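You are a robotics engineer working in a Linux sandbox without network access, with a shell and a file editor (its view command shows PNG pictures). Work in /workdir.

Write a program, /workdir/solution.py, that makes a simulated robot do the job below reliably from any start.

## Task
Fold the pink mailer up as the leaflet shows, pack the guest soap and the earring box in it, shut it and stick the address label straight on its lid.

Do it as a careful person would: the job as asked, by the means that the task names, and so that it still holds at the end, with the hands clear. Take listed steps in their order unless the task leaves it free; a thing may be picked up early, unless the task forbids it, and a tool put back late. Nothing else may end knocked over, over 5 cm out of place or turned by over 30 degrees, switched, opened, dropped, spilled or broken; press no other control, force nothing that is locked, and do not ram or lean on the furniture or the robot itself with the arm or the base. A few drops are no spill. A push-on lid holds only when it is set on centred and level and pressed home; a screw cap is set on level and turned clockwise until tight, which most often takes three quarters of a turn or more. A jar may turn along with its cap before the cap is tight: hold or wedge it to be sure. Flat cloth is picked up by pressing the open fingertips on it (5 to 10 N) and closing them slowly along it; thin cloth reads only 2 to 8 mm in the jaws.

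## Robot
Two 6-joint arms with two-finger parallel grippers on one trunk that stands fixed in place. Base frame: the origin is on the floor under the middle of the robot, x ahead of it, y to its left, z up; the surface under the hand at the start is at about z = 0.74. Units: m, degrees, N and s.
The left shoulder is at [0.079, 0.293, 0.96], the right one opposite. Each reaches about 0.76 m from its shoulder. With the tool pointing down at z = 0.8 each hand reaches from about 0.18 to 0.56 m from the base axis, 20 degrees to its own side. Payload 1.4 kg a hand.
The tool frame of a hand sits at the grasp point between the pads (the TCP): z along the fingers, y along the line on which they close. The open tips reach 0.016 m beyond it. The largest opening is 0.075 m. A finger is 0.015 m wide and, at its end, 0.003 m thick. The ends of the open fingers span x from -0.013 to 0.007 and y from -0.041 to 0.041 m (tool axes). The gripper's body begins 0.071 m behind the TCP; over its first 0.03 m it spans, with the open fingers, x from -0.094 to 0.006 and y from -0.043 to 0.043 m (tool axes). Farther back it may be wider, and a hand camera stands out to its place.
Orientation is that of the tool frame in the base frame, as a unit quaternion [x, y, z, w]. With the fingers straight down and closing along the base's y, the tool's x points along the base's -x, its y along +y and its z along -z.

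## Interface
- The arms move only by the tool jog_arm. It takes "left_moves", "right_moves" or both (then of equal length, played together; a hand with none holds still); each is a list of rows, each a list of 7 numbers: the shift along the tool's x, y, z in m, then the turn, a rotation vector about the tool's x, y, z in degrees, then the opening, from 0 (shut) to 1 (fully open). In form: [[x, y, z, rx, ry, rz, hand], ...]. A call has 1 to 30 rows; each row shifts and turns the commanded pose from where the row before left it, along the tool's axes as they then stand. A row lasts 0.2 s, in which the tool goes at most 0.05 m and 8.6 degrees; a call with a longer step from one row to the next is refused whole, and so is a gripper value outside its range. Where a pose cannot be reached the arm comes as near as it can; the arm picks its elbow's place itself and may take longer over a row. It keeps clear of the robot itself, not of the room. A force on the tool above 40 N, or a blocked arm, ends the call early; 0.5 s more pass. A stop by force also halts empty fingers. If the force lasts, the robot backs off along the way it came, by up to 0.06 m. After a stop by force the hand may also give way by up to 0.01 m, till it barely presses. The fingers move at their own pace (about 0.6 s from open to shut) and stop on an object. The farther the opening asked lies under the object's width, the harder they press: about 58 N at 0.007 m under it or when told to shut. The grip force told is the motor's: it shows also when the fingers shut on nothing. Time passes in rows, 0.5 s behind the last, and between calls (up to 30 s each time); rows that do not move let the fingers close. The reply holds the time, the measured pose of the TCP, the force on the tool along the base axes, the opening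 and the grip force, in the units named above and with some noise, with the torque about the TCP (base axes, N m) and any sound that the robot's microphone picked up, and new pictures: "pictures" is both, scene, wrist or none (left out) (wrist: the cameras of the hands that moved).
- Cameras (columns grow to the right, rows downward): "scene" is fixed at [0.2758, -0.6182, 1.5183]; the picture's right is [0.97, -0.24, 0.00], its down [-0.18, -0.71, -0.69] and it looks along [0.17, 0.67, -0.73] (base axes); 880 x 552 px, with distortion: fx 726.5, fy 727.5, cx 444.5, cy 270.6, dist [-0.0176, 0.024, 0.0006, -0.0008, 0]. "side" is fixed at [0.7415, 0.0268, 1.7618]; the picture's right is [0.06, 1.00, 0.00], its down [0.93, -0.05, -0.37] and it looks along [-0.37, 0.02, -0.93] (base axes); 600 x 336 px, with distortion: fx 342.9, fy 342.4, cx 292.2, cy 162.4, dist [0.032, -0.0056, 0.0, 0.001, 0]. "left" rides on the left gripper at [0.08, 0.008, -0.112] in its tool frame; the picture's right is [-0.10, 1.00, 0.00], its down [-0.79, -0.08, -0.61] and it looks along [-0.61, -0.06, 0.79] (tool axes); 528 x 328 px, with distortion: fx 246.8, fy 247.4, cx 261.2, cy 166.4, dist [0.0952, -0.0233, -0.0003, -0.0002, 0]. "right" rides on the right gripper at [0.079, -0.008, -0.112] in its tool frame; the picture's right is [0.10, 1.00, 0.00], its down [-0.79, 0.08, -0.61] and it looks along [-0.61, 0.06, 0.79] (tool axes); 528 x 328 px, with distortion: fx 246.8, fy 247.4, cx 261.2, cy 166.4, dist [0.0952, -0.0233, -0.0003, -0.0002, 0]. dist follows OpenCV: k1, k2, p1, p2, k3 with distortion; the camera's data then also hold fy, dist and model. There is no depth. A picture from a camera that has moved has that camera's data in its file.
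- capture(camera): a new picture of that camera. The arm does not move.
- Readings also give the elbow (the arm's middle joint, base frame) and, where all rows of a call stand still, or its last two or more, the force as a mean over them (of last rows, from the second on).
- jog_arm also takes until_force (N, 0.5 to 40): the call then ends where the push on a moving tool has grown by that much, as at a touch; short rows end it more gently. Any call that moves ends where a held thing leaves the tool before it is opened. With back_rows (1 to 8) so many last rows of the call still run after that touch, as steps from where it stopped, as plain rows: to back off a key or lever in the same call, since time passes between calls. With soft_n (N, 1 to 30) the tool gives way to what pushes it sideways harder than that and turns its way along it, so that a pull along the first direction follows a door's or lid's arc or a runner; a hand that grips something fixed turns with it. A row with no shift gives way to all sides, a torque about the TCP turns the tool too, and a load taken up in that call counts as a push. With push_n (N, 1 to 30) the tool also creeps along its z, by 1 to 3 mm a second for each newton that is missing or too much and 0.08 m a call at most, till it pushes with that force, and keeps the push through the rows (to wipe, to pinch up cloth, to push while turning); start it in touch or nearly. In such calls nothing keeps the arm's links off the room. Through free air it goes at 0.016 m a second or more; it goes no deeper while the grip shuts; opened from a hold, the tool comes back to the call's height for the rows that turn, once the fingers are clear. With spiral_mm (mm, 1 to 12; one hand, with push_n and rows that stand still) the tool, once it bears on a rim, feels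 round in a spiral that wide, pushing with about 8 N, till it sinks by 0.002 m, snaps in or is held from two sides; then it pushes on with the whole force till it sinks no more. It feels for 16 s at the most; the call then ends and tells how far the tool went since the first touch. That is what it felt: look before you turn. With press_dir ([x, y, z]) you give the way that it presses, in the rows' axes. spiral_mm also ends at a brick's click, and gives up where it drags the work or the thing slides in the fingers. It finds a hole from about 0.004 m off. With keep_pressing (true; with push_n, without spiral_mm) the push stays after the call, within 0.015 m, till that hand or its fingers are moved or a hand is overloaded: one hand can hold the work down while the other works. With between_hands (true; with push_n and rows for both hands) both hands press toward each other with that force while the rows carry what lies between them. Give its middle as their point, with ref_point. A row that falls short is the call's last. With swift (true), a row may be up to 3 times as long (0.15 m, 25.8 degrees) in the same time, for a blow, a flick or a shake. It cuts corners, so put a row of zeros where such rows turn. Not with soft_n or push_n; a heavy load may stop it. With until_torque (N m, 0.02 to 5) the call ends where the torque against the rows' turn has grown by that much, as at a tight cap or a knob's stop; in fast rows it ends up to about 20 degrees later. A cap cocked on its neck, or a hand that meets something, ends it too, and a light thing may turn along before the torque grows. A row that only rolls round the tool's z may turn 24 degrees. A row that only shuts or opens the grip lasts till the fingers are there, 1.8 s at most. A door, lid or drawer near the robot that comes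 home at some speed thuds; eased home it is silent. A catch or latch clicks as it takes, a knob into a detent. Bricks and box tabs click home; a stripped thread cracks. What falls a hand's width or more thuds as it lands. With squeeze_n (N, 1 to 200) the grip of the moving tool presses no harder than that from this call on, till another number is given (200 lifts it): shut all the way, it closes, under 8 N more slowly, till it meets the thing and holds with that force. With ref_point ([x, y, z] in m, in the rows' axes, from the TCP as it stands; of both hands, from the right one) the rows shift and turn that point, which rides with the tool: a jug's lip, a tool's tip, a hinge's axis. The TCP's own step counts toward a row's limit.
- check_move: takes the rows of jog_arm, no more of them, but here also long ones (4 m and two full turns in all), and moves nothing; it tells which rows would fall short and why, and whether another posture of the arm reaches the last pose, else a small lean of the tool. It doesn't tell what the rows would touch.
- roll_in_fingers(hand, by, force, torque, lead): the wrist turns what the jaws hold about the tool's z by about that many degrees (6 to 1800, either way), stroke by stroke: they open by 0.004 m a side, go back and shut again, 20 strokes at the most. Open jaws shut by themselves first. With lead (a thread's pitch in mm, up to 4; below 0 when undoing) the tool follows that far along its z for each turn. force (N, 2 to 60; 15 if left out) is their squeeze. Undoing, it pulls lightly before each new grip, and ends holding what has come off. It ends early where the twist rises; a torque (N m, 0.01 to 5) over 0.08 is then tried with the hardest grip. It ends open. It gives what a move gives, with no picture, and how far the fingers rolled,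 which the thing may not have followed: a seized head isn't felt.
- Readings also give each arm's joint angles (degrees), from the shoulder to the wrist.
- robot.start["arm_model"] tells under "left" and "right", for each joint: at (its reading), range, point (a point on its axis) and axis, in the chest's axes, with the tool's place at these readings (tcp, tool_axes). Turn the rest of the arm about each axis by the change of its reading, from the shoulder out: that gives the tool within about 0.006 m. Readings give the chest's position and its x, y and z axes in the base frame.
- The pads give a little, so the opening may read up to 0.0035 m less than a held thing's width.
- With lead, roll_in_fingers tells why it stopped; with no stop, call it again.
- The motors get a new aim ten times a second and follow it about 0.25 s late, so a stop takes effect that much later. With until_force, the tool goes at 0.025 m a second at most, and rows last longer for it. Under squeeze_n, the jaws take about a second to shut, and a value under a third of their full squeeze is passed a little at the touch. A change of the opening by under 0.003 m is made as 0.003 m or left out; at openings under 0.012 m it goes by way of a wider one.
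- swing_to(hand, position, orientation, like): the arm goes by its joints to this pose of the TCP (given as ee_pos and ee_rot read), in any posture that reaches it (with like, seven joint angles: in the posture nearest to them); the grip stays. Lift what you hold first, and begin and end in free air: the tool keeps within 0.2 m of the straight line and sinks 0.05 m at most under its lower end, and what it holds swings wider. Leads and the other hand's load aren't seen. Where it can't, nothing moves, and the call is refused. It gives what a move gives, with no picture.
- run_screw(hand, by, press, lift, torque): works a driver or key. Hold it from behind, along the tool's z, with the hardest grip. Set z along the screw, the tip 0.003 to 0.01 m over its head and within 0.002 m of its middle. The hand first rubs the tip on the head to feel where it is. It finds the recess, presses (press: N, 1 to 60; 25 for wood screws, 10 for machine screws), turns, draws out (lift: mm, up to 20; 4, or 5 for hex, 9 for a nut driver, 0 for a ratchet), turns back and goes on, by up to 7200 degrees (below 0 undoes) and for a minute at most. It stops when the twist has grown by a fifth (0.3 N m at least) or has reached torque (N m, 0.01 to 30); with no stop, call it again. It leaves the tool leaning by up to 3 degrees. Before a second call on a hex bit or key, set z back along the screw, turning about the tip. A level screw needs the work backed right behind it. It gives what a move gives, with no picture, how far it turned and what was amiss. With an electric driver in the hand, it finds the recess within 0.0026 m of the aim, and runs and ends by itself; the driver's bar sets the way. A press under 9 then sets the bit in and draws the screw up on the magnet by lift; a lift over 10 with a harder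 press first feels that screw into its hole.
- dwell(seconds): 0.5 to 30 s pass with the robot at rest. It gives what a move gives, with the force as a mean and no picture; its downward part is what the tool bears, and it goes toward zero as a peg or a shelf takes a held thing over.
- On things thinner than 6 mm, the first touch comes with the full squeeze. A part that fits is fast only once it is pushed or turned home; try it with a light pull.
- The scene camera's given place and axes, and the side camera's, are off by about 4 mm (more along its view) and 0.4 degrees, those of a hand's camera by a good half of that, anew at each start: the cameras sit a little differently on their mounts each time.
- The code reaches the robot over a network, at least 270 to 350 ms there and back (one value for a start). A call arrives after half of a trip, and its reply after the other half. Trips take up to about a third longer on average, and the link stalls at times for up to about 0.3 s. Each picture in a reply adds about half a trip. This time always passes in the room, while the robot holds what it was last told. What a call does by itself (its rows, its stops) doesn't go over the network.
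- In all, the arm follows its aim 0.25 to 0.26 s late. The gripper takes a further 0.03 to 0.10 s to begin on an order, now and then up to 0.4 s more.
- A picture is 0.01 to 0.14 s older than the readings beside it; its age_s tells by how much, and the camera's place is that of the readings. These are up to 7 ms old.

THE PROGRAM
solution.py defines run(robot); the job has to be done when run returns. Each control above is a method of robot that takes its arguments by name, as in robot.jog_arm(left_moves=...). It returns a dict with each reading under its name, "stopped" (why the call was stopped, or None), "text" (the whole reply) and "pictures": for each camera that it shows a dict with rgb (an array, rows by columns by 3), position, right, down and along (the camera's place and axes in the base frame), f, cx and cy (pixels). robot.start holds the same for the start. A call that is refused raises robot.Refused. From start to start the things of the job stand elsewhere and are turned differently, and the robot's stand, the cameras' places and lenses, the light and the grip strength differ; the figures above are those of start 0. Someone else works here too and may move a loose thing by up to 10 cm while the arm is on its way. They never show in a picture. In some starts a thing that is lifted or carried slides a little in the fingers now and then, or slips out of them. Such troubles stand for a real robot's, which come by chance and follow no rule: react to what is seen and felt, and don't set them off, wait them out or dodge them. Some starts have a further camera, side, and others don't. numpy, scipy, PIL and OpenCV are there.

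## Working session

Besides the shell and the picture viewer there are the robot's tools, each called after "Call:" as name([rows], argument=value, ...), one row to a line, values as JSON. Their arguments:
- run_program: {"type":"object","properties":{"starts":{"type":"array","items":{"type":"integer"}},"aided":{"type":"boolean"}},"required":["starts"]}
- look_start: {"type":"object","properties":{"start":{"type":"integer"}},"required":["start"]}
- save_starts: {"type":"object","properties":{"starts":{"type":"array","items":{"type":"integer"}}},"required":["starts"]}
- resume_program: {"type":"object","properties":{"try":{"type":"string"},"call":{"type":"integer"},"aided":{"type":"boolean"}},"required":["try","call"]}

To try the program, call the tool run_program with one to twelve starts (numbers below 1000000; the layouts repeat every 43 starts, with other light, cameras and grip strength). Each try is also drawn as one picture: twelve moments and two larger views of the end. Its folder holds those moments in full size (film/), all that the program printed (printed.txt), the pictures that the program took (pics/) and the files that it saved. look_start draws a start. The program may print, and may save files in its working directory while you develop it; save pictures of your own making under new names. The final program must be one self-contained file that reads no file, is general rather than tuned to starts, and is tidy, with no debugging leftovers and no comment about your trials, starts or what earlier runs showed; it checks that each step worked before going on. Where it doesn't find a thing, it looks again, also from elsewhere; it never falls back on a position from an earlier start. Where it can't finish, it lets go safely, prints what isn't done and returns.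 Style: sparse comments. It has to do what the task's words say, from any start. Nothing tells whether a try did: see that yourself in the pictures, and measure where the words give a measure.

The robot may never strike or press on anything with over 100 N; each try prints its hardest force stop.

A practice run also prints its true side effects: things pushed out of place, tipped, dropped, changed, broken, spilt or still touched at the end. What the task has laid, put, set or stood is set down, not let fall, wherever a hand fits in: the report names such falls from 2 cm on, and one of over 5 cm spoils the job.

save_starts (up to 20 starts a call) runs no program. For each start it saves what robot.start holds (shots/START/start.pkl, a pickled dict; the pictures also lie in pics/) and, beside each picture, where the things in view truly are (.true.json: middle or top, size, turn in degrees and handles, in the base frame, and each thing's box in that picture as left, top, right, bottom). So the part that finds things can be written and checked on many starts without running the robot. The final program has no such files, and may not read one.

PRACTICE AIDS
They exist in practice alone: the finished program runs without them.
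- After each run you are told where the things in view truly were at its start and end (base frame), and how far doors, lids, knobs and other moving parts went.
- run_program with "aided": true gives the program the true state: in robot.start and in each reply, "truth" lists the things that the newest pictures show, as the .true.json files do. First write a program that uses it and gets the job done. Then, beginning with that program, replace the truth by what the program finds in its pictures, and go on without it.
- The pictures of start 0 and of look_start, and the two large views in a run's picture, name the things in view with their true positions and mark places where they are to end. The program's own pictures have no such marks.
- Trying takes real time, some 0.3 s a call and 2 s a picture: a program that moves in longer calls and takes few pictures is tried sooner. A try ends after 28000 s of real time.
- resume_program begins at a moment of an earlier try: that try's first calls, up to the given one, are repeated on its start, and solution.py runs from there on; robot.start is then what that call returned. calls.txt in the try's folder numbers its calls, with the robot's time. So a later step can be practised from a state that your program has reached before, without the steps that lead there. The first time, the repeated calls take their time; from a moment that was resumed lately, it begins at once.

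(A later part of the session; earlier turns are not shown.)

```bash
cd /workdir; python3 dev/show.py 055 'fold_front:(39[0-9]|38[0-9]|37[0-9])|let_up' | grep -E '==|F=1[0-9][0-9]|F=[789][0-9].*FE=-|STOP' | cut -c1-190
```

```text
== 055_start101
77 207s let_up:281 l[-32 -68 89] F[2 3 -2] w25 r[30 22 3] F[1 2 18] w0 M(-8,16,0) B=24 F=96 LFE=-45 RBE=89 RFE=-45
== 055_start105
71 202s let_up:281 l[-33 -69 88] F[1 3 -2] w25 r[32 24 4] F[1 -1 17] w0 M(-4,6,1) B=24 F=95 LFE=-45 RBE=91 RFE=-45
== 055_start107
79 215s let_up:281 l[-33 -67 87] F[2 3 -2] w25 r[31 24 4] F[0 0 16] w0 M(-7,-1,-1) B=20 F=91 LFE=-45 RBE=90 RFE=-45
== 055_start112
== 055_start116
85 229s let_up:281 l[-34 -68 90] F[-1 4 -1] w24 r[34 18 7] F[3 1 23] w0 M(3,11,-1) B=3 F=96 L=-4 LFE=-45 RFE=-45
== 055_start119
83 206s let_up:281 l[-31 -68 88] F[1 3 -1] w24 r[33 24 4] F[1 0 19] w0 M(1,-1,-1) B=24 F=92 LFE=-45 RBE=88 RFE=-45
== 055_start122
== 055_start87
77 201s let_up:281 l[-34 -67 89] F[0 4 -1] w25 r[37 11 9] F[5 1 25] w0 M(12,7,-3) B=23 F=92 LFE=-32 RBE=89 RFE=-32
== 055_start89
103 270s let_up:281 l[-34 -67 91] F[0 2 0] w25 r[31 18 3] F[1 0 16] w0 M(-1,10,1) B=16 F=97 LFE=-45 RBE=88 RFE=-45
== 055_start93
== 055_start94
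== 055_start96
68 180s let_up:281 l[-32 -67 89] F[1 4 -2] w25 r[31 23 4] F[0 0 17] w0 M(-6,-4,1) B=23 F=96 LFE=-45 RBE=90 RFE=-45
```

```bash
cd /workdir; for r in 055_start101 055_start105 055_start87 055_start96 054_start43 054_start46; do python3 dev/show.py $r 'fold_front:|chase' | grep -v '^$' | tail -7 | cut -c1-170; done; python3 dev/show.py 056_start134 40-51; python3 dev/show.py 056_start135 40-53
```

```text
70 190s chase:267 l[-37 -14 56] F[-4 -6 -2] w30 r[26 24 2] F[3 9 19] w0 M(-12,28,-7) F=101
74 194s fold_front:350 l[-31 12 30] F[2 -4 12] w25 r[30 22 3] F[0 4 18] w0 M(-8,16,0) F=160 LFE=-72 RFE=-72
75 196s fold_front:351 l[-31 8 25] F[0 -4 23] w24 M(-8,16,0) F=162 LFE=-79 RFE=-79
76 204s fold_front:352 l[-31 8 24] F[0 -4 23] w24 r[30 22 3] F[3 0 18] w0 M(-8,16,0) 
207 524s chase:267 l[-63 56 110] F[0 -13 -1] w2 r[25 51 199] F[2 5 0] w49 M(-5,20,-4) soap(-31,2,12,87,t0) box(29,5,12,-97,t0) B=90 F=91 L=3 LBE=90 LFE=90 LI=99 LT=80 LW=
222 600s chase:267 l[-63 50 109] F[-1 -4 0] w2 r[102 43 102] F[2 0 0] w50 M(-11,16,-1) soap(-28,-3,13,74,t0) box(32,-2,12,-103,t0) LWg=1 RWg=60 T=100
229 617s chase:267 l[-104 44 104] F[1 -6 1] w50 r[46 48 102] F[2 -2 -2] w6 M(-15,16,0,t1) soap(-32,-2,13,75,t1) box(28,-1,13,-102,t1) L=1 LWg=64 RWg=172
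63 184s chase:267 l[-43 -22 48] F[-5 -7 -2] w31 r[30 25 2] F[0 7 20] w0 M(-8,16,-6) F=88
64 185s chase:267 l[-37 -16 53] F[-5 -7 0] w31 r[29 25 2] F[3 4 18] w0 M(-8,16,-6) F=100
68 189s fold_front:350 l[-33 10 27] F[0 -6 13] w25 r[32 24 4] F[0 3 17] w0 M(-4,6,1) F=160 LFE=-71 RFE=-71
69 192s fold_front:351 l[-32 5 22] F[-1 -4 23] w25 M(-4,6,1) F=162 LFE=-79 RFE=-79
70 200s fold_front:352 l[-31 6 22] F[1 -4 22] w25 r[32 24 4] F[0 2 17] w0 M(-4,6,1) 
201 517s chase:267 l[-64 56 107] F[-4 -2 2] w2 r[24 50 198] F[1 5 0] w49 M(-4,8,-2) B=90 F=91 L=3 LBE=90 LFE=90 LI=100 LT=79 LW=90 RFE=90 RI=100 RT=79 RW=90 T=34
216 592s chase:267 l[-64 49 107] F[-3 -3 -1] w2 r[103 42 102] F[2 1 1] w50 M(-3,8,1) RWg=62 T=97
65 174s fold_front:334 l[-39 -37 27] F[-2 -2 2] w75 M(12,3,-3,t24) LW=2
66 178s fold_front:337 r[24 23 9] F[2 -1 25] w0 M(-1,23,-13) B=23 F=21
69 182s fold_front:343 l[-34 -10 59] F[0 -6 4] w30 r[35 13 8] F[2 5 25] w0 M(8,14,-9) F=110 LW=0 RW=0
70 184s chase:267 l[-37 -17 54] F[0 -7 2] w30 r[35 13 8] F[1 5 26] w0 M(8,14,-9) F=103
74 188s fold_front:350 l[-36 0 26] F[-2 -10 24] w25 r[37 11 9] F[2 2 23] w0 M(12,7,-3) F=154 LFE=-55 RFE=-55
75 190s fold_front:351 l[-35 -6 19] F[-1 -7 31] w24 M(12,7,-3) LFE=-57 RFE=-57
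76 198s fold_front:352 l[-35 -6 19] F[-3 -6 31] w24 r[37 11 9] F[4 3 25] w0 M(12,7,-3) 
222 546s chase:267 l[-63 57 110] F[1 -9 0] w2 r[23 39 200] F[-2 4 4] w50 M(-4,2,-2) L=2 T=54
223 547s chase:267 l[-63 57 110] F[1 -3 1] w2 r[24 42 199] F[-1 2 4] w50 M(-4,2,-1) soap(-33,-5,12,-92,t0) box(30,-5,12,177,t0) 
224 549s chase:267 l[-62 57 110] F[-2 4 4] w2 r[26 44 200] F[0 1 4] w50 M(-4,3,-1) soap(-32,-5,12,-91,t0) box(31,-4,12,177,t0) 
235 579s chase:267 l[-62 54 110] F[1 -4 2] w2 r[26 45 198] F[2 -4 0] w50 M(-5,2,0) soap(-33,-8,12,-91,t0) box(29,-8,13,177,t0) L=0 LWg=-0 T=68
248 613s chase:267 l[-64 57 110] F[-3 4 0] w2 r[104 43 101] F[2 -1 -1] w50 M(-6,5,1,t1) soap(-34,-6,13,-90,t1) box(29,-5,13,177,t1) RWg=64 T=72
249 615s chase:267 l[-62 56 109] F[-3 3 0] w2 r[104 46 102] F[4 -5 -1] w50 M(-4,5,2,t1) soap(-32,-6,13,-89,t1) box(31,-5,14,178,t1) RWg=67
250 617s chase:267 l[-62 55 109] F[-4 2 0] w2 r[103 47 103] F[4 -4 -1] w50 M(-4,5,2,t1) soap(-31,-6,13,-89,t1) box(32,-5,14,178,t1) 
== 054_start43
49 139s fold_front:316 l[-206 -27 140] F[-1 -4 0] w75 r[24 86 6] F[2 -1 14] w0 M(-1,4,-1,t24) B=24 LBE=92 RBE=90
51 144s fold_front:321 l[-37 -37 27] F[-2 -4 2] w75 M(-1,-1,-1,t24) 
52 148s fold_front:324 r[28 20 4] F[3 -1 22] w0 M(-2,-6,-2) F=46
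55 152s fold_front:330 l[-41 -16 53] F[-3 -7 4] w30 r[29 28 3] F[2 2 20] w0 M(-5,9,-6) F=101
57 155s fold_front:336 l[-37 0 26] F[-2 -9 24] w24 r[32 21 2] F[2 2 21] w0 M(-1,0,-2) F=155 LFE=-52 RFE=-52
102 251s fold_front:321 l[-38 -54 26] F[0 -4 2] w75 M(-3,9,1,t16) 
103 254s fold_front:324 r[27 21 4] F[2 -2 23] w0 M(-3,8,1,t7) F=16 LW=2 RW=2
106 258s fold_front:330 l[-49 -30 45] F[-3 -9 -2] w30 r[25 25 2] F[2 2 21] w0 M(-8,20,-5,t5) F=70
110 266s fold_front:316 l[-174 -114 143] F[-1 -1 1] w74 r[35 24 -1] F[2 0 24] w0 M(-7,5,1) B=14 F=35 LW=0 RW=0
112 271s fold_front:321 l[-35 -55 27] F[0 -3 2] w75 M(-7,7,1) 
113 274s fold_front:330 l[-42 -20 51] F[-1 -9 -1] w30 r[34 28 1] F[0 3 18] w0 M(-10,15,-3) F=102
115 277s fold_front:336 l[-37 1 28] F[-2 -10 24] w25 r[36 24 1] F[1 4 19] w0 M(-8,9,-1) F=151 LFE=-40 RFE=-40
== 056_start134

40 136s watch:234 l[-200 -38 167] F[-1 3 1] w0 r[24 87 6] F[1 3 17] w0 M(1,3,0,t16)  | see 0.87 0.0s [-1  0  0]
41 140s fold_front:396 l[-37 -53 26] F[-1 -3 2] w75 M(2,3,0,t16) RW=2
42 144s watch:234 r[29 19 4] F[1 1 22] w0 M(1,2,-1) F=28 | see 0.78 0.1s [-3 -1  0]
44 148s fold_front:406 l[-37 -10 56] F[0 -1 3] w30 r[31 18 3] F[1 2 21] w0 M(1,7,-2) F=117 RW=0
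45 150s chase:327 l[-34 -12 56] F[0 1 3] w30 r[31 19 3] F[0 3 21] w0 M(1,7,-2) 
46 151s chase:327 l[-37 -27 49] F[0 -3 3] w30 r[31 20 2] F[-1 1 22] w0 M(1,7,-2) F=99
47 153s chase:327 l[-36 -27 49] F[-2 -6 0] w30 r[30 19 3] F[2 -2 21] w0 M(1,7,-2)  | see 0.86 0.1s [-2 -3  0]
50 156s fold_front:414 l[-34 -6 32] F[-1 -2 10] w28 r[28 20 8] F[-1 5 7] w0 M(3,4,-1) STOP row 5 L at 44 F=146 LFE=-26 RFE=-26
TROUBLE stopped in row 5 (left hand): the force on the tool passed its limit at 44 N (the readings a
51 159s retreat:274 l[-32 -2 35] F[-1 0 6] w49 M(3,4,-1) F=142 LFE=-18 RFE=-18
== 056_start135
 | see 0.55 0.3s [-2  3  1]
43 136s fold_front:406 l[-39 -13 56] F[-2 -6 4] w30 r[35 18 2] F[0 3 19] w0 M(-9,3,-3) B=22 F=112
44 137s chase:327 l[-36 -15 55] F[-1 -2 3] w30 r[34 19 3] F[0 3 19] w0 M(-9,3,-3)  | see 0.65 0.3s [ 2 -4  1] F:102/112
49 142s fold_front:414 l[-37 6 27] F[0 -6 15] w24 r[32 23 4] F[0 -1 16] w0 M(-10,1,0) F=158 LFE=-64 RFE=-64
50 144s fold_front:415 l[-38 2 19] F[-1 -4 25] w23 M(-10,1,0) F=161 LFE=-79 RFE=-79
51 152s fold_front:416 l[-38 2 19] F[-2 -4 25] w23 r[32 23 4] F[1 0 16] w0 M(-10,1,0) 
52 154s let_up:341 l[-34 -69 86] F[0 1 -2] w24 r[32 23 4] F[0 -1 17] w0 M(-10,1,0) F=92 LFE=-45 RFE=-45
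53 157s retreat:277 M(-6,7,0,t23)  | seeF 0.86 0.7s [-1 -1  0]
```

```bash
cd /workdir; python3 dev/show.py 056_start141 59-162 | cut -c1-200 | grep -vE 'stroke_side:58[046]|open_on_side'
```

```text
== 056_start141

59 188s let_up:341 l[-33 -66 90] F[2 3 -1] w24 r[33 18 4] F[0 2 19] w0 M(-2,5,-0) F=94 LFE=-45 RFE=-45
60 192s retreat:277 M(1,9,-0,t24)  | seeF 0.90 0.7s [0 0 1]
61 197s watch:234 l[-199 -50 171] F[-1 -4 -1] w0 r[56 -39 3] F[3 -2 19] w0 M(-9,32,10,t9) B=22 | see 0.61 0.0s [ 4 -7 -1]
62 204s fold_front_ear:454 l[-55 -48 32] F[0 0 -1] w5 M(9,44,-10,t4) LFE=-36
63 208s fold_front_ear:458 l[-110 -44 86] F[0 1 -3] w45 M(9,44,-10,t4) B=24
64 211s retreat:277 M(9,44,-10,t4)  | seeF 0.88 0.5s [-1 -1  0]
65 216s watch:234 l[-197 -58 170] F[1 -5 0] w0 r[55 -39 5] F[1 -1 23] w0 M(-6,-0,-1) F=89 | see 0.86 0.0s [-1 -2  0]
66 224s fold_front_ear:454 l[-58 -46 31] F[-1 -5 0] w7 M(-3,5,-0) LFE=172
67 227s fold_front_ear:458 l[-109 -41 84] F[0 0 -3] w45 M(-3,5,-0) F=83 LFE=92
68 230s retreat:277 M(-3,5,-0,t4)  | seeF 0.86 0.5s [0 0 1]
69 235s watch:234 l[-46 16 6] F[0 1 19] w0 r[200 -6 166] F[0 -3 -1] w0 M(-4,1,-0)  | see 0.78 0.0s [ 1 -1  1]
70 243s fold_front_ear:454 r[54 -48 30] F[6 -1 2] w7 M(-5,5,1) F=90 RFE=172
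71 246s fold_front_ear:458 r[110 -50 81] F[0 1 -3] w54 M(-5,5,1) F=81 RFE=93
72 250s retreat:277 M(-6,4,1,t4)  | seeF 0.80 0.2s [ 0 -1  1]
73 255s take_back_ear:466 r[88 76 41] F[4 -7 0] w2 M(-5,3,1,t4) RBE=89
74 258s watch:234 r[86 82 41] F[-1 6 5] w2 M(-4,14,-1,t2)  | see 0.87 0.0s [-1 -2  1]
76 260s watch:234 r[85 78 41] F[-1 5 5] w2 M(-5,10,0,t1)  | see 0.88 0.0s [-1 -1  0]
78 263s square:489 r[85 64 95] F[-1 1 -1] w36 M(-3,9,0,t24) 
79 267s retreat:277 M(-3,9,0,t24)  | seeF 0.81 0.3s [1 0 0] F:71/81
80 272s watch:234 l[-199 -39 170] F[-1 -4 -1] w0 r[25 81 5] F[-3 3 18] w0 M(-4,7,0,t24)  | see 0.82 0.0s [ 0 -1  1]
81 280s crease_side:432 l[-79 26 156] F[-2 -5 -1] w75 M(-3,8,0,t24) LI=7 LT=8 LW=72 RW=4
82 282s crease_side:434 l[-172 30 159] F[0 -4 0] w75 M(-3,7,0,t24) LI=1 LT=1
83 286s retreat:277 M(-3,7,0,t24) LW=33 RW=1 | seeF 0.90 0.4s [1 0 0]
84 291s watch:234 l[-24 84 7] F[-2 -5 14] w0 r[199 -38 164] F[-1 3 -1] w0 M(-5,7,0,t24)  | see 0.83 0.0s [2 0 0]
85 298s crease_side:432 r[78 23 154] F[3 -5 0] w75 M(-5,6,1,t24) RI=7 RT=7 RW=74
86 300s crease_side:434 r[171 26 155] F[1 -1 -2] w75 M(-5,6,1,t23) RI=1 RT=1
87 304s retreat:277 M(-5,6,1,t23) RW=34 | seeF 0.87 0.2s [ 1 -2  0]
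## make_creases 304s [406.1  12. ] -90
88 309s take_back_ear:466 l[-88 86 36] F[-3 -8 1] w2 M(-5,8,0,t23) LBE=89
89 316s watch:234 l[-88 47 48] F[0 0 2] w2 M(-5,2,0) B=52
90 318s watch:234 l[-89 45 47] F[1 0 4] w2 M(-5,1,0) B=54 | see 0.71 0.1s [ 2 -1  0]
92 323s take_back_ear:466 r[86 54 48] F[-2 5 4] w2 M(-5,4,1) 
93 326s raise_back:518 l[-86 37 98] F[2 4 -2] w36 M(-5,4,1) 
94 331s watch:234 l[-180 -71 198] F[0 0 -1] w0 r[87 24 38] F[-2 0 10] w2 M(-5,4,1) B=91 L=-2 | see 0.79 0.2s [-1 -4  0]
95 334s watch:234 r[88 25 37] F[1 0 9] w2 M(-3,7,1)  | see 0.81 0.0s [-1 -6  0]
97 338s trim_front:533 l[-36 -49 52] F[-2 -4 2] w0 M(-3,8,1) F=91
98 341s watch:234 l[-75 -76 107] F[2 1 -2] w0 M(-3,8,1)  | see 0.71 0.0s [-1 -3 -1]
100 347s roll_side:544 l[-192 21 62] F[-1 0 3] w0 M(-3,5,0) 
101 351s roll_side:548 l[-82 26 65] F[-2 -1 3] w70 M(-3,5,1) LI=13 LT=52 LW=90
102 355s roll_side:551 l[-74 31 36] F[2 3 2] w35 M(-2,4,1) LI=43 LT=99
103 357s watch:234 l[-79 27 33] F[3 3 0] w25 M(-2,4,1) LI=58 | see 0.71 0.1s [-1 -7  1] LI:94/58 LT:84/99
105 360s first_side:614 r[88 24 35] F[0 5 14] w2 M(-3,8,-0) 
106 363s shut_on_side:574 l[-86 24 30] F[3 5 5] w9 M(-2,4,2) LFE=90 LI=111 LT=69
112 378s shut_on_side:574 l[-87 21 38] F[1 2 2] w9 M(-2,4,2) LI=111
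118 394s shut_on_side:574 l[-89 20 36] F[4 3 0] w9 M(-3,5,1) LI=111 LT=69
123 405s let_go:606 r[85 4 105] F[0 1 -3] w30 M(-3,4,1)  | see 0.87 0.1s [-1 -3  0] LI:94/107 LT:84/74
126 410s roll_side:544 r[196 20 48] F[1 -1 4] w0 M(-2,5,1) B=82
127 415s roll_side:548 r[80 22 62] F[3 -1 4] w70 M(-2,5,1) RBE=91 RI=13 RT=58 RW=90
128 418s roll_side:551 r[75 27 31] F[3 -2 3] w33 M(-3,5,1) RI=72 RT=78
129 421s watch:234 r[81 24 27] F[-2 1 -2] w25 M(-3,5,1) RBE=89 RI=81 RT=81 | see 0.89 0.1s [-2 -3  0] LI:94/107 RI:94/81 RW:98/89 LT:84/74
131 424s shut_on_side:574 r[89 21 25] F[-3 4 6] w8 M(-3,4,1) LI=106 RFE=90 RI=112 RT=68
137 440s shut_on_side:574 r[89 18 33] F[-1 0 0] w9 M(-3,4,1) 
143 454s shut_on_side:574 r[89 18 33] F[-3 3 0] w9 M(-3,5,1) RI=111 RT=69
149 469s shut_on_side:574 l[-88 20 26] F[5 4 4] w8 M(-3,5,1) 
155 484s shut_on_side:574 l[-88 19 36] F[1 2 0] w9 M(-3,6,1) 
162 497s let_go:606 l[-88 4 99] F[-1 1 -2] w24 M(-4,7,0) 
```

```bash
cd /workdir; python3 dev/show.py 056_start164 8-103 | cut -c1-200
```

```text
== 056_start164

8 27s take:811 l[193 -165 45] F[-1 0 2] w75 M(5,2,0)  | find box 0.89 [ 0 -3  0]
9 29s take:820 l[194 -165 8] F[0 1 1] w75 M(5,2,0) 
10 33s take:822 l[194 -165 8] F[3 1 2] w49 M(5,2,0) 
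11 35s take:823 l[193 -165 35] F[0 0 -3] w49 M(5,2,0) box(198,-165,36,109,t0) 
12 38s put:834 l[200 -231 8] F[0 1 3] w49 M(5,2,0) box(205,-232,9,102,t1) 
13 40s put:836 l[202 -230 7] F[1 1 0] w59 M(5,2,0) box(205,-233,9,102,t0) 
14 42s park:856 l[199 -233 52] F[-1 0 -1] w59 M(5,2,0) 
15 46s retreat:277 l[137 -152 167] F[-1 -1 -2] w0 r[-72 192 168] F[0 1 0] w0 M(5,2,0)  | seeF 0.93 0.0s [0 0 0]
16 50s slide:956 l[53 -75 5] F[4 1 13] w0 r[-38 237 4] F[2 2 14] w0 M(5,2,0) 
17 53s watch:234 l[44 -76 5] F[-6 -1 12] w0 r[-46 232 4] F[9 2 9] w0 M(-14,2,-11)  | see 1.07 0.0s [ 2 -1  0]
18 56s watch:234 l[48 -75 5] F[-4 -2 12] w0 r[-56 235 2] F[10 0 3] w0 M(4,11,-25)  | see 0.99 0.2s [2 0 0]
21 60s slide:972 l[78 -61 18] F[0 0 -3] w0 r[-146 178 13] F[-1 0 -3] w0 M(3,-1,0) 
22 64s retreat:277 l[18 -206 168] F[-2 2 0] w0 r[56 202 164] F[-4 -1 1] w0 M(3,-1,0)  | seeF 0.92 0.0s [-1 -1  0]
23 68s slide:956 l[-107 -74 6] F[-3 2 14] w0 r[56 233 3] F[7 0 27] w0 M(6,0,0) 
24 70s watch:234 l[-132 -8 7] F[1 -5 1] w0 r[170 163 4] F[-1 1 7] w10 M(-0,-3,-34) STOP row 6 R at 41 
TROUBLE stopped in row 6 (right hand): the force on the tool passed its limit at 41 N (the readings 
25 72s retreat:274 r[164 168 6] F[-2 3 9] w32 M(0,-4,-34) 
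26 76s retreat:277 l[-115 -169 164] F[-2 3 1] w0 M(0,-4,-35) 
27 77s settle:842 l[-118 -168 166] F[2 -1 -3] w0 r[172 114 163] F[-2 1 -1] w0 M(0,-4,-35) 
28 78s settle:842 l[-116 -169 167] F[0 1 -1] w0 r[171 115 164] F[-3 1 1] w0 M(0,-4,-35)  | seeF 0.92 0.2s [-1 -1  0]
33 84s slide:956 l[-106 -72 6] F[0 0 8] w0 r[55 233 3] F[7 0 26] w0 M(6,-0,0) 
34 86s watch:234 l[-132 -26 7] F[2 -4 2] w0 r[152 172 4] F[-2 1 7] w0 M(-1,-9,-28) STOP row 7 R at 41 
TROUBLE stopped in row 7 (right hand): the force on the tool passed its limit at 41 N (the readings 
35 90s retreat:277 l[-115 -173 166] F[-3 3 1] w0 M(-1,-9,-28) 
36 91s settle:842 l[-116 -170 168] F[3 -2 -1] w0 r[171 118 162] F[-2 1 1] w0 M(-1,-9,-28) 
37 92s settle:842 l[-116 -169 168] F[1 -3 -1] w0 r[170 116 164] F[-3 2 1] w0 M(-1,-9,-28)  | seeF 0.92 0.2s [ 0 -1  0]
42 98s slide:956 l[-106 -75 6] F[2 0 10] w0 r[113 160 3] F[0 0 20] w0 M(5,-0,0) 
43 101s watch:234 l[-112 -72 5] F[-4 4 10] w0 r[97 166 4] F[4 -6 7] w0 M(-8,-0,-5)  | see 1.01 0.0s [ 2 -1  1]
44 104s watch:234 l[-109 -73 5] F[-3 6 10] w0 r[99 169 4] F[6 -6 8] w0 M(-7,1,-8)  | see 1.00 0.0s [ 0 -4  1]
45 107s slide:972 l[-92 -88 16] F[-1 1 -2] w0 r[85 180 15] F[-4 6 -1] w0 M(2,-1,-1) 
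46 110s retreat:277 M(2,-1,-1)  | seeF 0.93 0.0s [ 0 -1  0]
47 114s slide:956 l[-182 -3 5] F[1 -4 12] w0 r[188 -6 3] F[1 -3 18] w0 M(2,-4,0) 
48 117s watch:234 l[-184 5 4] F[1 6 10] w0 r[184 -13 3] F[-1 -10 14] w0 M(-3,-1,-8)  | see 1.14 0.0s [ 1 -2  0]
49 119s slide:972 l[-180 -23 16] F[0 0 -4] w0 r[186 10 15] F[0 0 -3] w0 M(-0,-3,0) 
50 122s retreat:277 M(-0,-3,0)  | seeF 0.94 0.0s [-1 -1  0]
## arrange 122s [398.   23.7] -99 [395.  20.]
51 126s watch:234 l[-44 76 5] F[-1 -3 24] w0 r[206 -8 164] F[-1 1 0] w0 M(1,-4,1)  | see 0.83 0.0s [-3 -2  0]
52 131s catch:306 r[108 76 2] F[-2 4 13] w74 M(3,-3,1) 
53 135s fold_back_ear:359 l[-41 75 5] F[-2 -3 21] w0 r[91 76 46] F[4 3 8] w35 M(3,-3,1) RBE=64
54 138s fold_back_ear:361 l[-42 74 5] F[-1 0 22] w0 r[47 73 10] F[5 -3 12] w24 M(3,-3,1) RBE=172
55 140s let_up:341 l[-42 74 5] F[0 -1 21] w0 r[104 80 72] F[-2 5 -1] w24 M(3,-3,1) RBE=91
56 144s retreat:277 M(1,-5,1)  | seeF 0.94 0.1s [ 0 -2  0]
57 148s watch:234 l[-191 -63 167] F[-1 5 0] w0 r[46 78 2] F[3 -3 25] w0 M(1,-4,0)  | see 0.95 0.0s [ 2 -2  0]
58 153s catch:306 l[-107 74 5] F[2 5 12] w75 M(-1,-3,0) 
59 157s fold_back_ear:359 l[-85 73 51] F[-4 6 8] w36 r[44 76 3] F[2 -1 18] w0 M(-1,-3,0) LBE=69
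60 159s fold_back_ear:361 l[-41 73 14] F[-3 0 10] w25 r[44 76 3] F[2 -3 18] w0 M(-1,-3,0) LBE=172
61 162s let_up:341 l[-104 78 73] F[0 1 -2] w25 r[44 76 3] F[0 1 19] w0 M(-1,-3,0) LBE=91
62 166s retreat:277 M(1,-5,0)  | seeF 0.95 0.1s [-1 -1  0]
63 171s take_back_ear:466 r[90 87 32] F[2 -4 2] w2 M(1,-5,1) RBE=89
64 173s watch:234 r[90 85 32] F[-2 5 8] w2 M(1,-3,-1)  | see 0.94 0.0s [-1 -1  0]
66 181s crease_back:371 r[89 46 47] F[0 1 5] w2 M(2,-5,1) B=54
67 183s crease_back:371 r[89 42 47] F[0 -1 6] w2 M(2,-6,-0) B=59
68 188s crease_back:374 r[89 56 98] F[0 1 -2] w36 M(2,-1,1) B=25
69 192s retreat:277 M(2,-1,1)  | seeF 0.84 0.3s [ 0 -1  0]
70 197s watch:234 l[-200 -41 169] F[-1 -4 -1] w0 r[24 87 4] F[2 -2 13] w0 M(-0,2,0,t25)  | see 0.81 0.0s [-1 -2  0]
71 201s fold_front:396 l[-37 -36 29] F[-2 -2 3] w75 M(1,2,0,t25) 
72 205s watch:234 r[30 20 2] F[3 -1 22] w0 M(-1,-2,-1) F=42 | see 0.58 0.1s [-2 -1  0]
74 209s fold_front:406 l[-37 -12 58] F[-2 -6 3] w30 r[34 18 2] F[2 3 20] w0 M(0,2,-4) F=112
75 210s chase:327 l[-35 -15 56] F[-3 -5 2] w30 r[34 18 1] F[2 3 21] w0 M(0,2,-4) 
76 212s chase:327 l[-36 -21 53] F[-2 -5 2] w30 r[33 20 2] F[0 1 21] w0 M(0,2,-4) F=103 | see 0.87 0.1s [-3 -2  0]
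79 216s fold_front:414 l[-34 -1 27] F[-1 -9 20] w24 r[35 19 2] F[1 -2 20] w0 M(3,-3,-0) F=155 LFE=-55 RFE=-55
80 218s fold_front:415 l[-35 -4 18] F[0 -6 25] w24 M(3,-3,-0) F=161 LFE=-78 RFE=-78
81 226s fold_front:416 l[-35 -3 19] F[-2 -5 27] w24 r[35 19 2] F[1 -1 19] w0 M(3,-3,-0) 
82 228s let_up:341 l[-32 -70 90] F[1 3 -1] w24 r[35 19 3] F[1 0 20] w0 M(3,-3,-0) F=93 LFE=-45 RFE=-45
83 231s retreat:277 M(6,2,-0,t24)  | seeF 0.89 0.7s [-1 -2  0]
84 236s watch:234 l[-198 -56 167] F[0 -1 0] w0 r[52 -32 7] F[7 -1 27] w0 M(-7,0,-1) B=3 F=159 LFE=-64 RFE=-64
85 236s look:915 M(-7,0,-1) F=161 LFE=-73 RFE=-73
86 236s look:915 M(-7,0,-1) LFE=-75 RFE=-75 | see 0.30 0.2s [ 7 -6  1] HELPED RFE:-45/-75 F:95/162 B:24/3 LFE:-44/-75
87 245s fold_front_ear:454 l[-79 -63 24] F[-8 4 1] w4 M(0,-5,0) F=158 LFE=-119 RFE=-67
88 248s fold_front_ear:458 l[-112 -46 83] F[1 0 -3] w45 M(0,-5,0) F=162 LFE=-90 RFE=-76
89 252s retreat:277 M(3,-4,2,t10) F=97 LFE=-62 RFE=-45 | seeF 0.90 0.4s [ 0 -2  0]
90 256s watch:234 l[-195 -52 167] F[0 3 1] w0 r[55 -36 4] F[3 -1 23] w0 M(-1,-8,-2) B=10 F=92 | see 0.89 0.0s [-1 -3  0]
91 264s fold_front_ear:454 l[-73 -56 28] F[-14 2 7] w21 M(2,-0,-1) LFE=-140
92 267s fold_front_ear:458 l[-111 -44 83] F[1 -1 -3] w45 M(3,1,-2) LFE=-78
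93 270s retreat:277 M(3,-0,-2,t9)  | seeF 0.95 0.5s [-1 -2  0]
94 275s watch:234 l[-193 -65 168] F[0 -3 0] w0 r[55 -38 2] F[5 -2 29] w0 M(0,-7,-2) F=89 | see 0.83 0.0s [-1 -3  0]
95 283s fold_front_ear:454 l[-75 -56 28] F[-16 -2 8] w20 M(2,0,-1) LFE=-140
96 286s fold_front_ear:458 l[-111 -46 84] F[1 -1 -2] w45 M(3,1,-1) LFE=-81
97 289s retreat:277 M(3,1,-2,t10)  | seeF 0.90 0.4s [-2 -2  0] LFE:-35/-81HELPED
98 294s watch:234 l[-186 -80 168] F[0 -4 -1] w0 r[55 -37 4] F[5 -3 26] w0 M(2,-7,-1)  | see 0.81 0.0s [-2 -3 -1]
99 301s fold_front_ear:454 l[-75 -56 28] F[-15 2 7] w20 M(3,-0,-1) LFE=-140
100 302s fold_front_ear:454 l[-75 -56 28] F[-15 1 6] w20 M(3,-0,-1) 
101 306s fold_front_ear:458 l[-114 -45 83] F[1 0 -3] w46 M(3,-0,-1) LFE=-83
102 309s retreat:277 M(4,-0,-1,t10)  | seeF 0.88 0.4s [-1 -1  0] LFE:-42/-83HELPED
TROUBLE fold front ear failed: it did not take ['make_creases:1097', 'crease:1061', 'until:1058']
## FAILED make_creases
103 311s retreat:277 M(2,-3,1,t10)  | seeF 0.89 0.1s [ 0 -2 -1]
wall 2276
```

```bash
cd /workdir; ls; wc -l dev/*.py; cat solution.py
```

```text
dev
out
pics
runs
shots
solution.py
start0
    10 dev/boot.py
    24 dev/common.py
   921 dev/core.py
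   623 dev/core_ctx11.py
   628 dev/core_ctx14.py
   661 dev/core_ctx16.py
   702 dev/core_ctx17a.py
   917 dev/core_ctx18a.py
     5 dev/dry.py
    22 dev/events.py
    17 dev/evload.py
    18 dev/evs2.py
    29 dev/evt.py
    28 dev/evt2.py
    15 dev/evt3.py
    96 dev/exp.py
   102 dev/first.py
   118 dev/first_ctx14.py
    94 dev/first_ctx16.py
    29 dev/fric.py
    26 dev/geom.py
   124 dev/harness.py
  1229 dev/job.py
   564 dev/job_ctx10.py
   584 dev/job_ctx11.py
   600 dev/job_ctx12.py
   649 dev/job_ctx14.py
   903 dev/job_ctx15.py
   972 dev/job_ctx16.py
   967 dev/job_ctx17a.py
  1210 dev/job_ctx18a.py
   392 dev/job_ctx9.py
   155 dev/job_old.py
    24 dev/kfit.py
    24 dev/kin.py
    74 dev/lib.py
    18 dev/local.py
    59 dev/outl.py
     8 dev/pics.py
    16 dev/replay.py
    30 dev/scan.py
    20 dev/sheet.py
    20 dev/show.py
   143 dev/sim.py
    22 dev/stiff.py
    15 dev/summ.py
    37 dev/synth.py
    26 dev/t_fing.py
    15 dev/t_fing2.py
   156 dev/track_old.py
    35 dev/wfit.py
 14176 total
import sys; sys.path.insert(0,'/workdir/dev')
from first import *
class J(Dev,Job): FORCE=('make_walls','shut','label')
def run(robot): runjob(robot,J,script)
```

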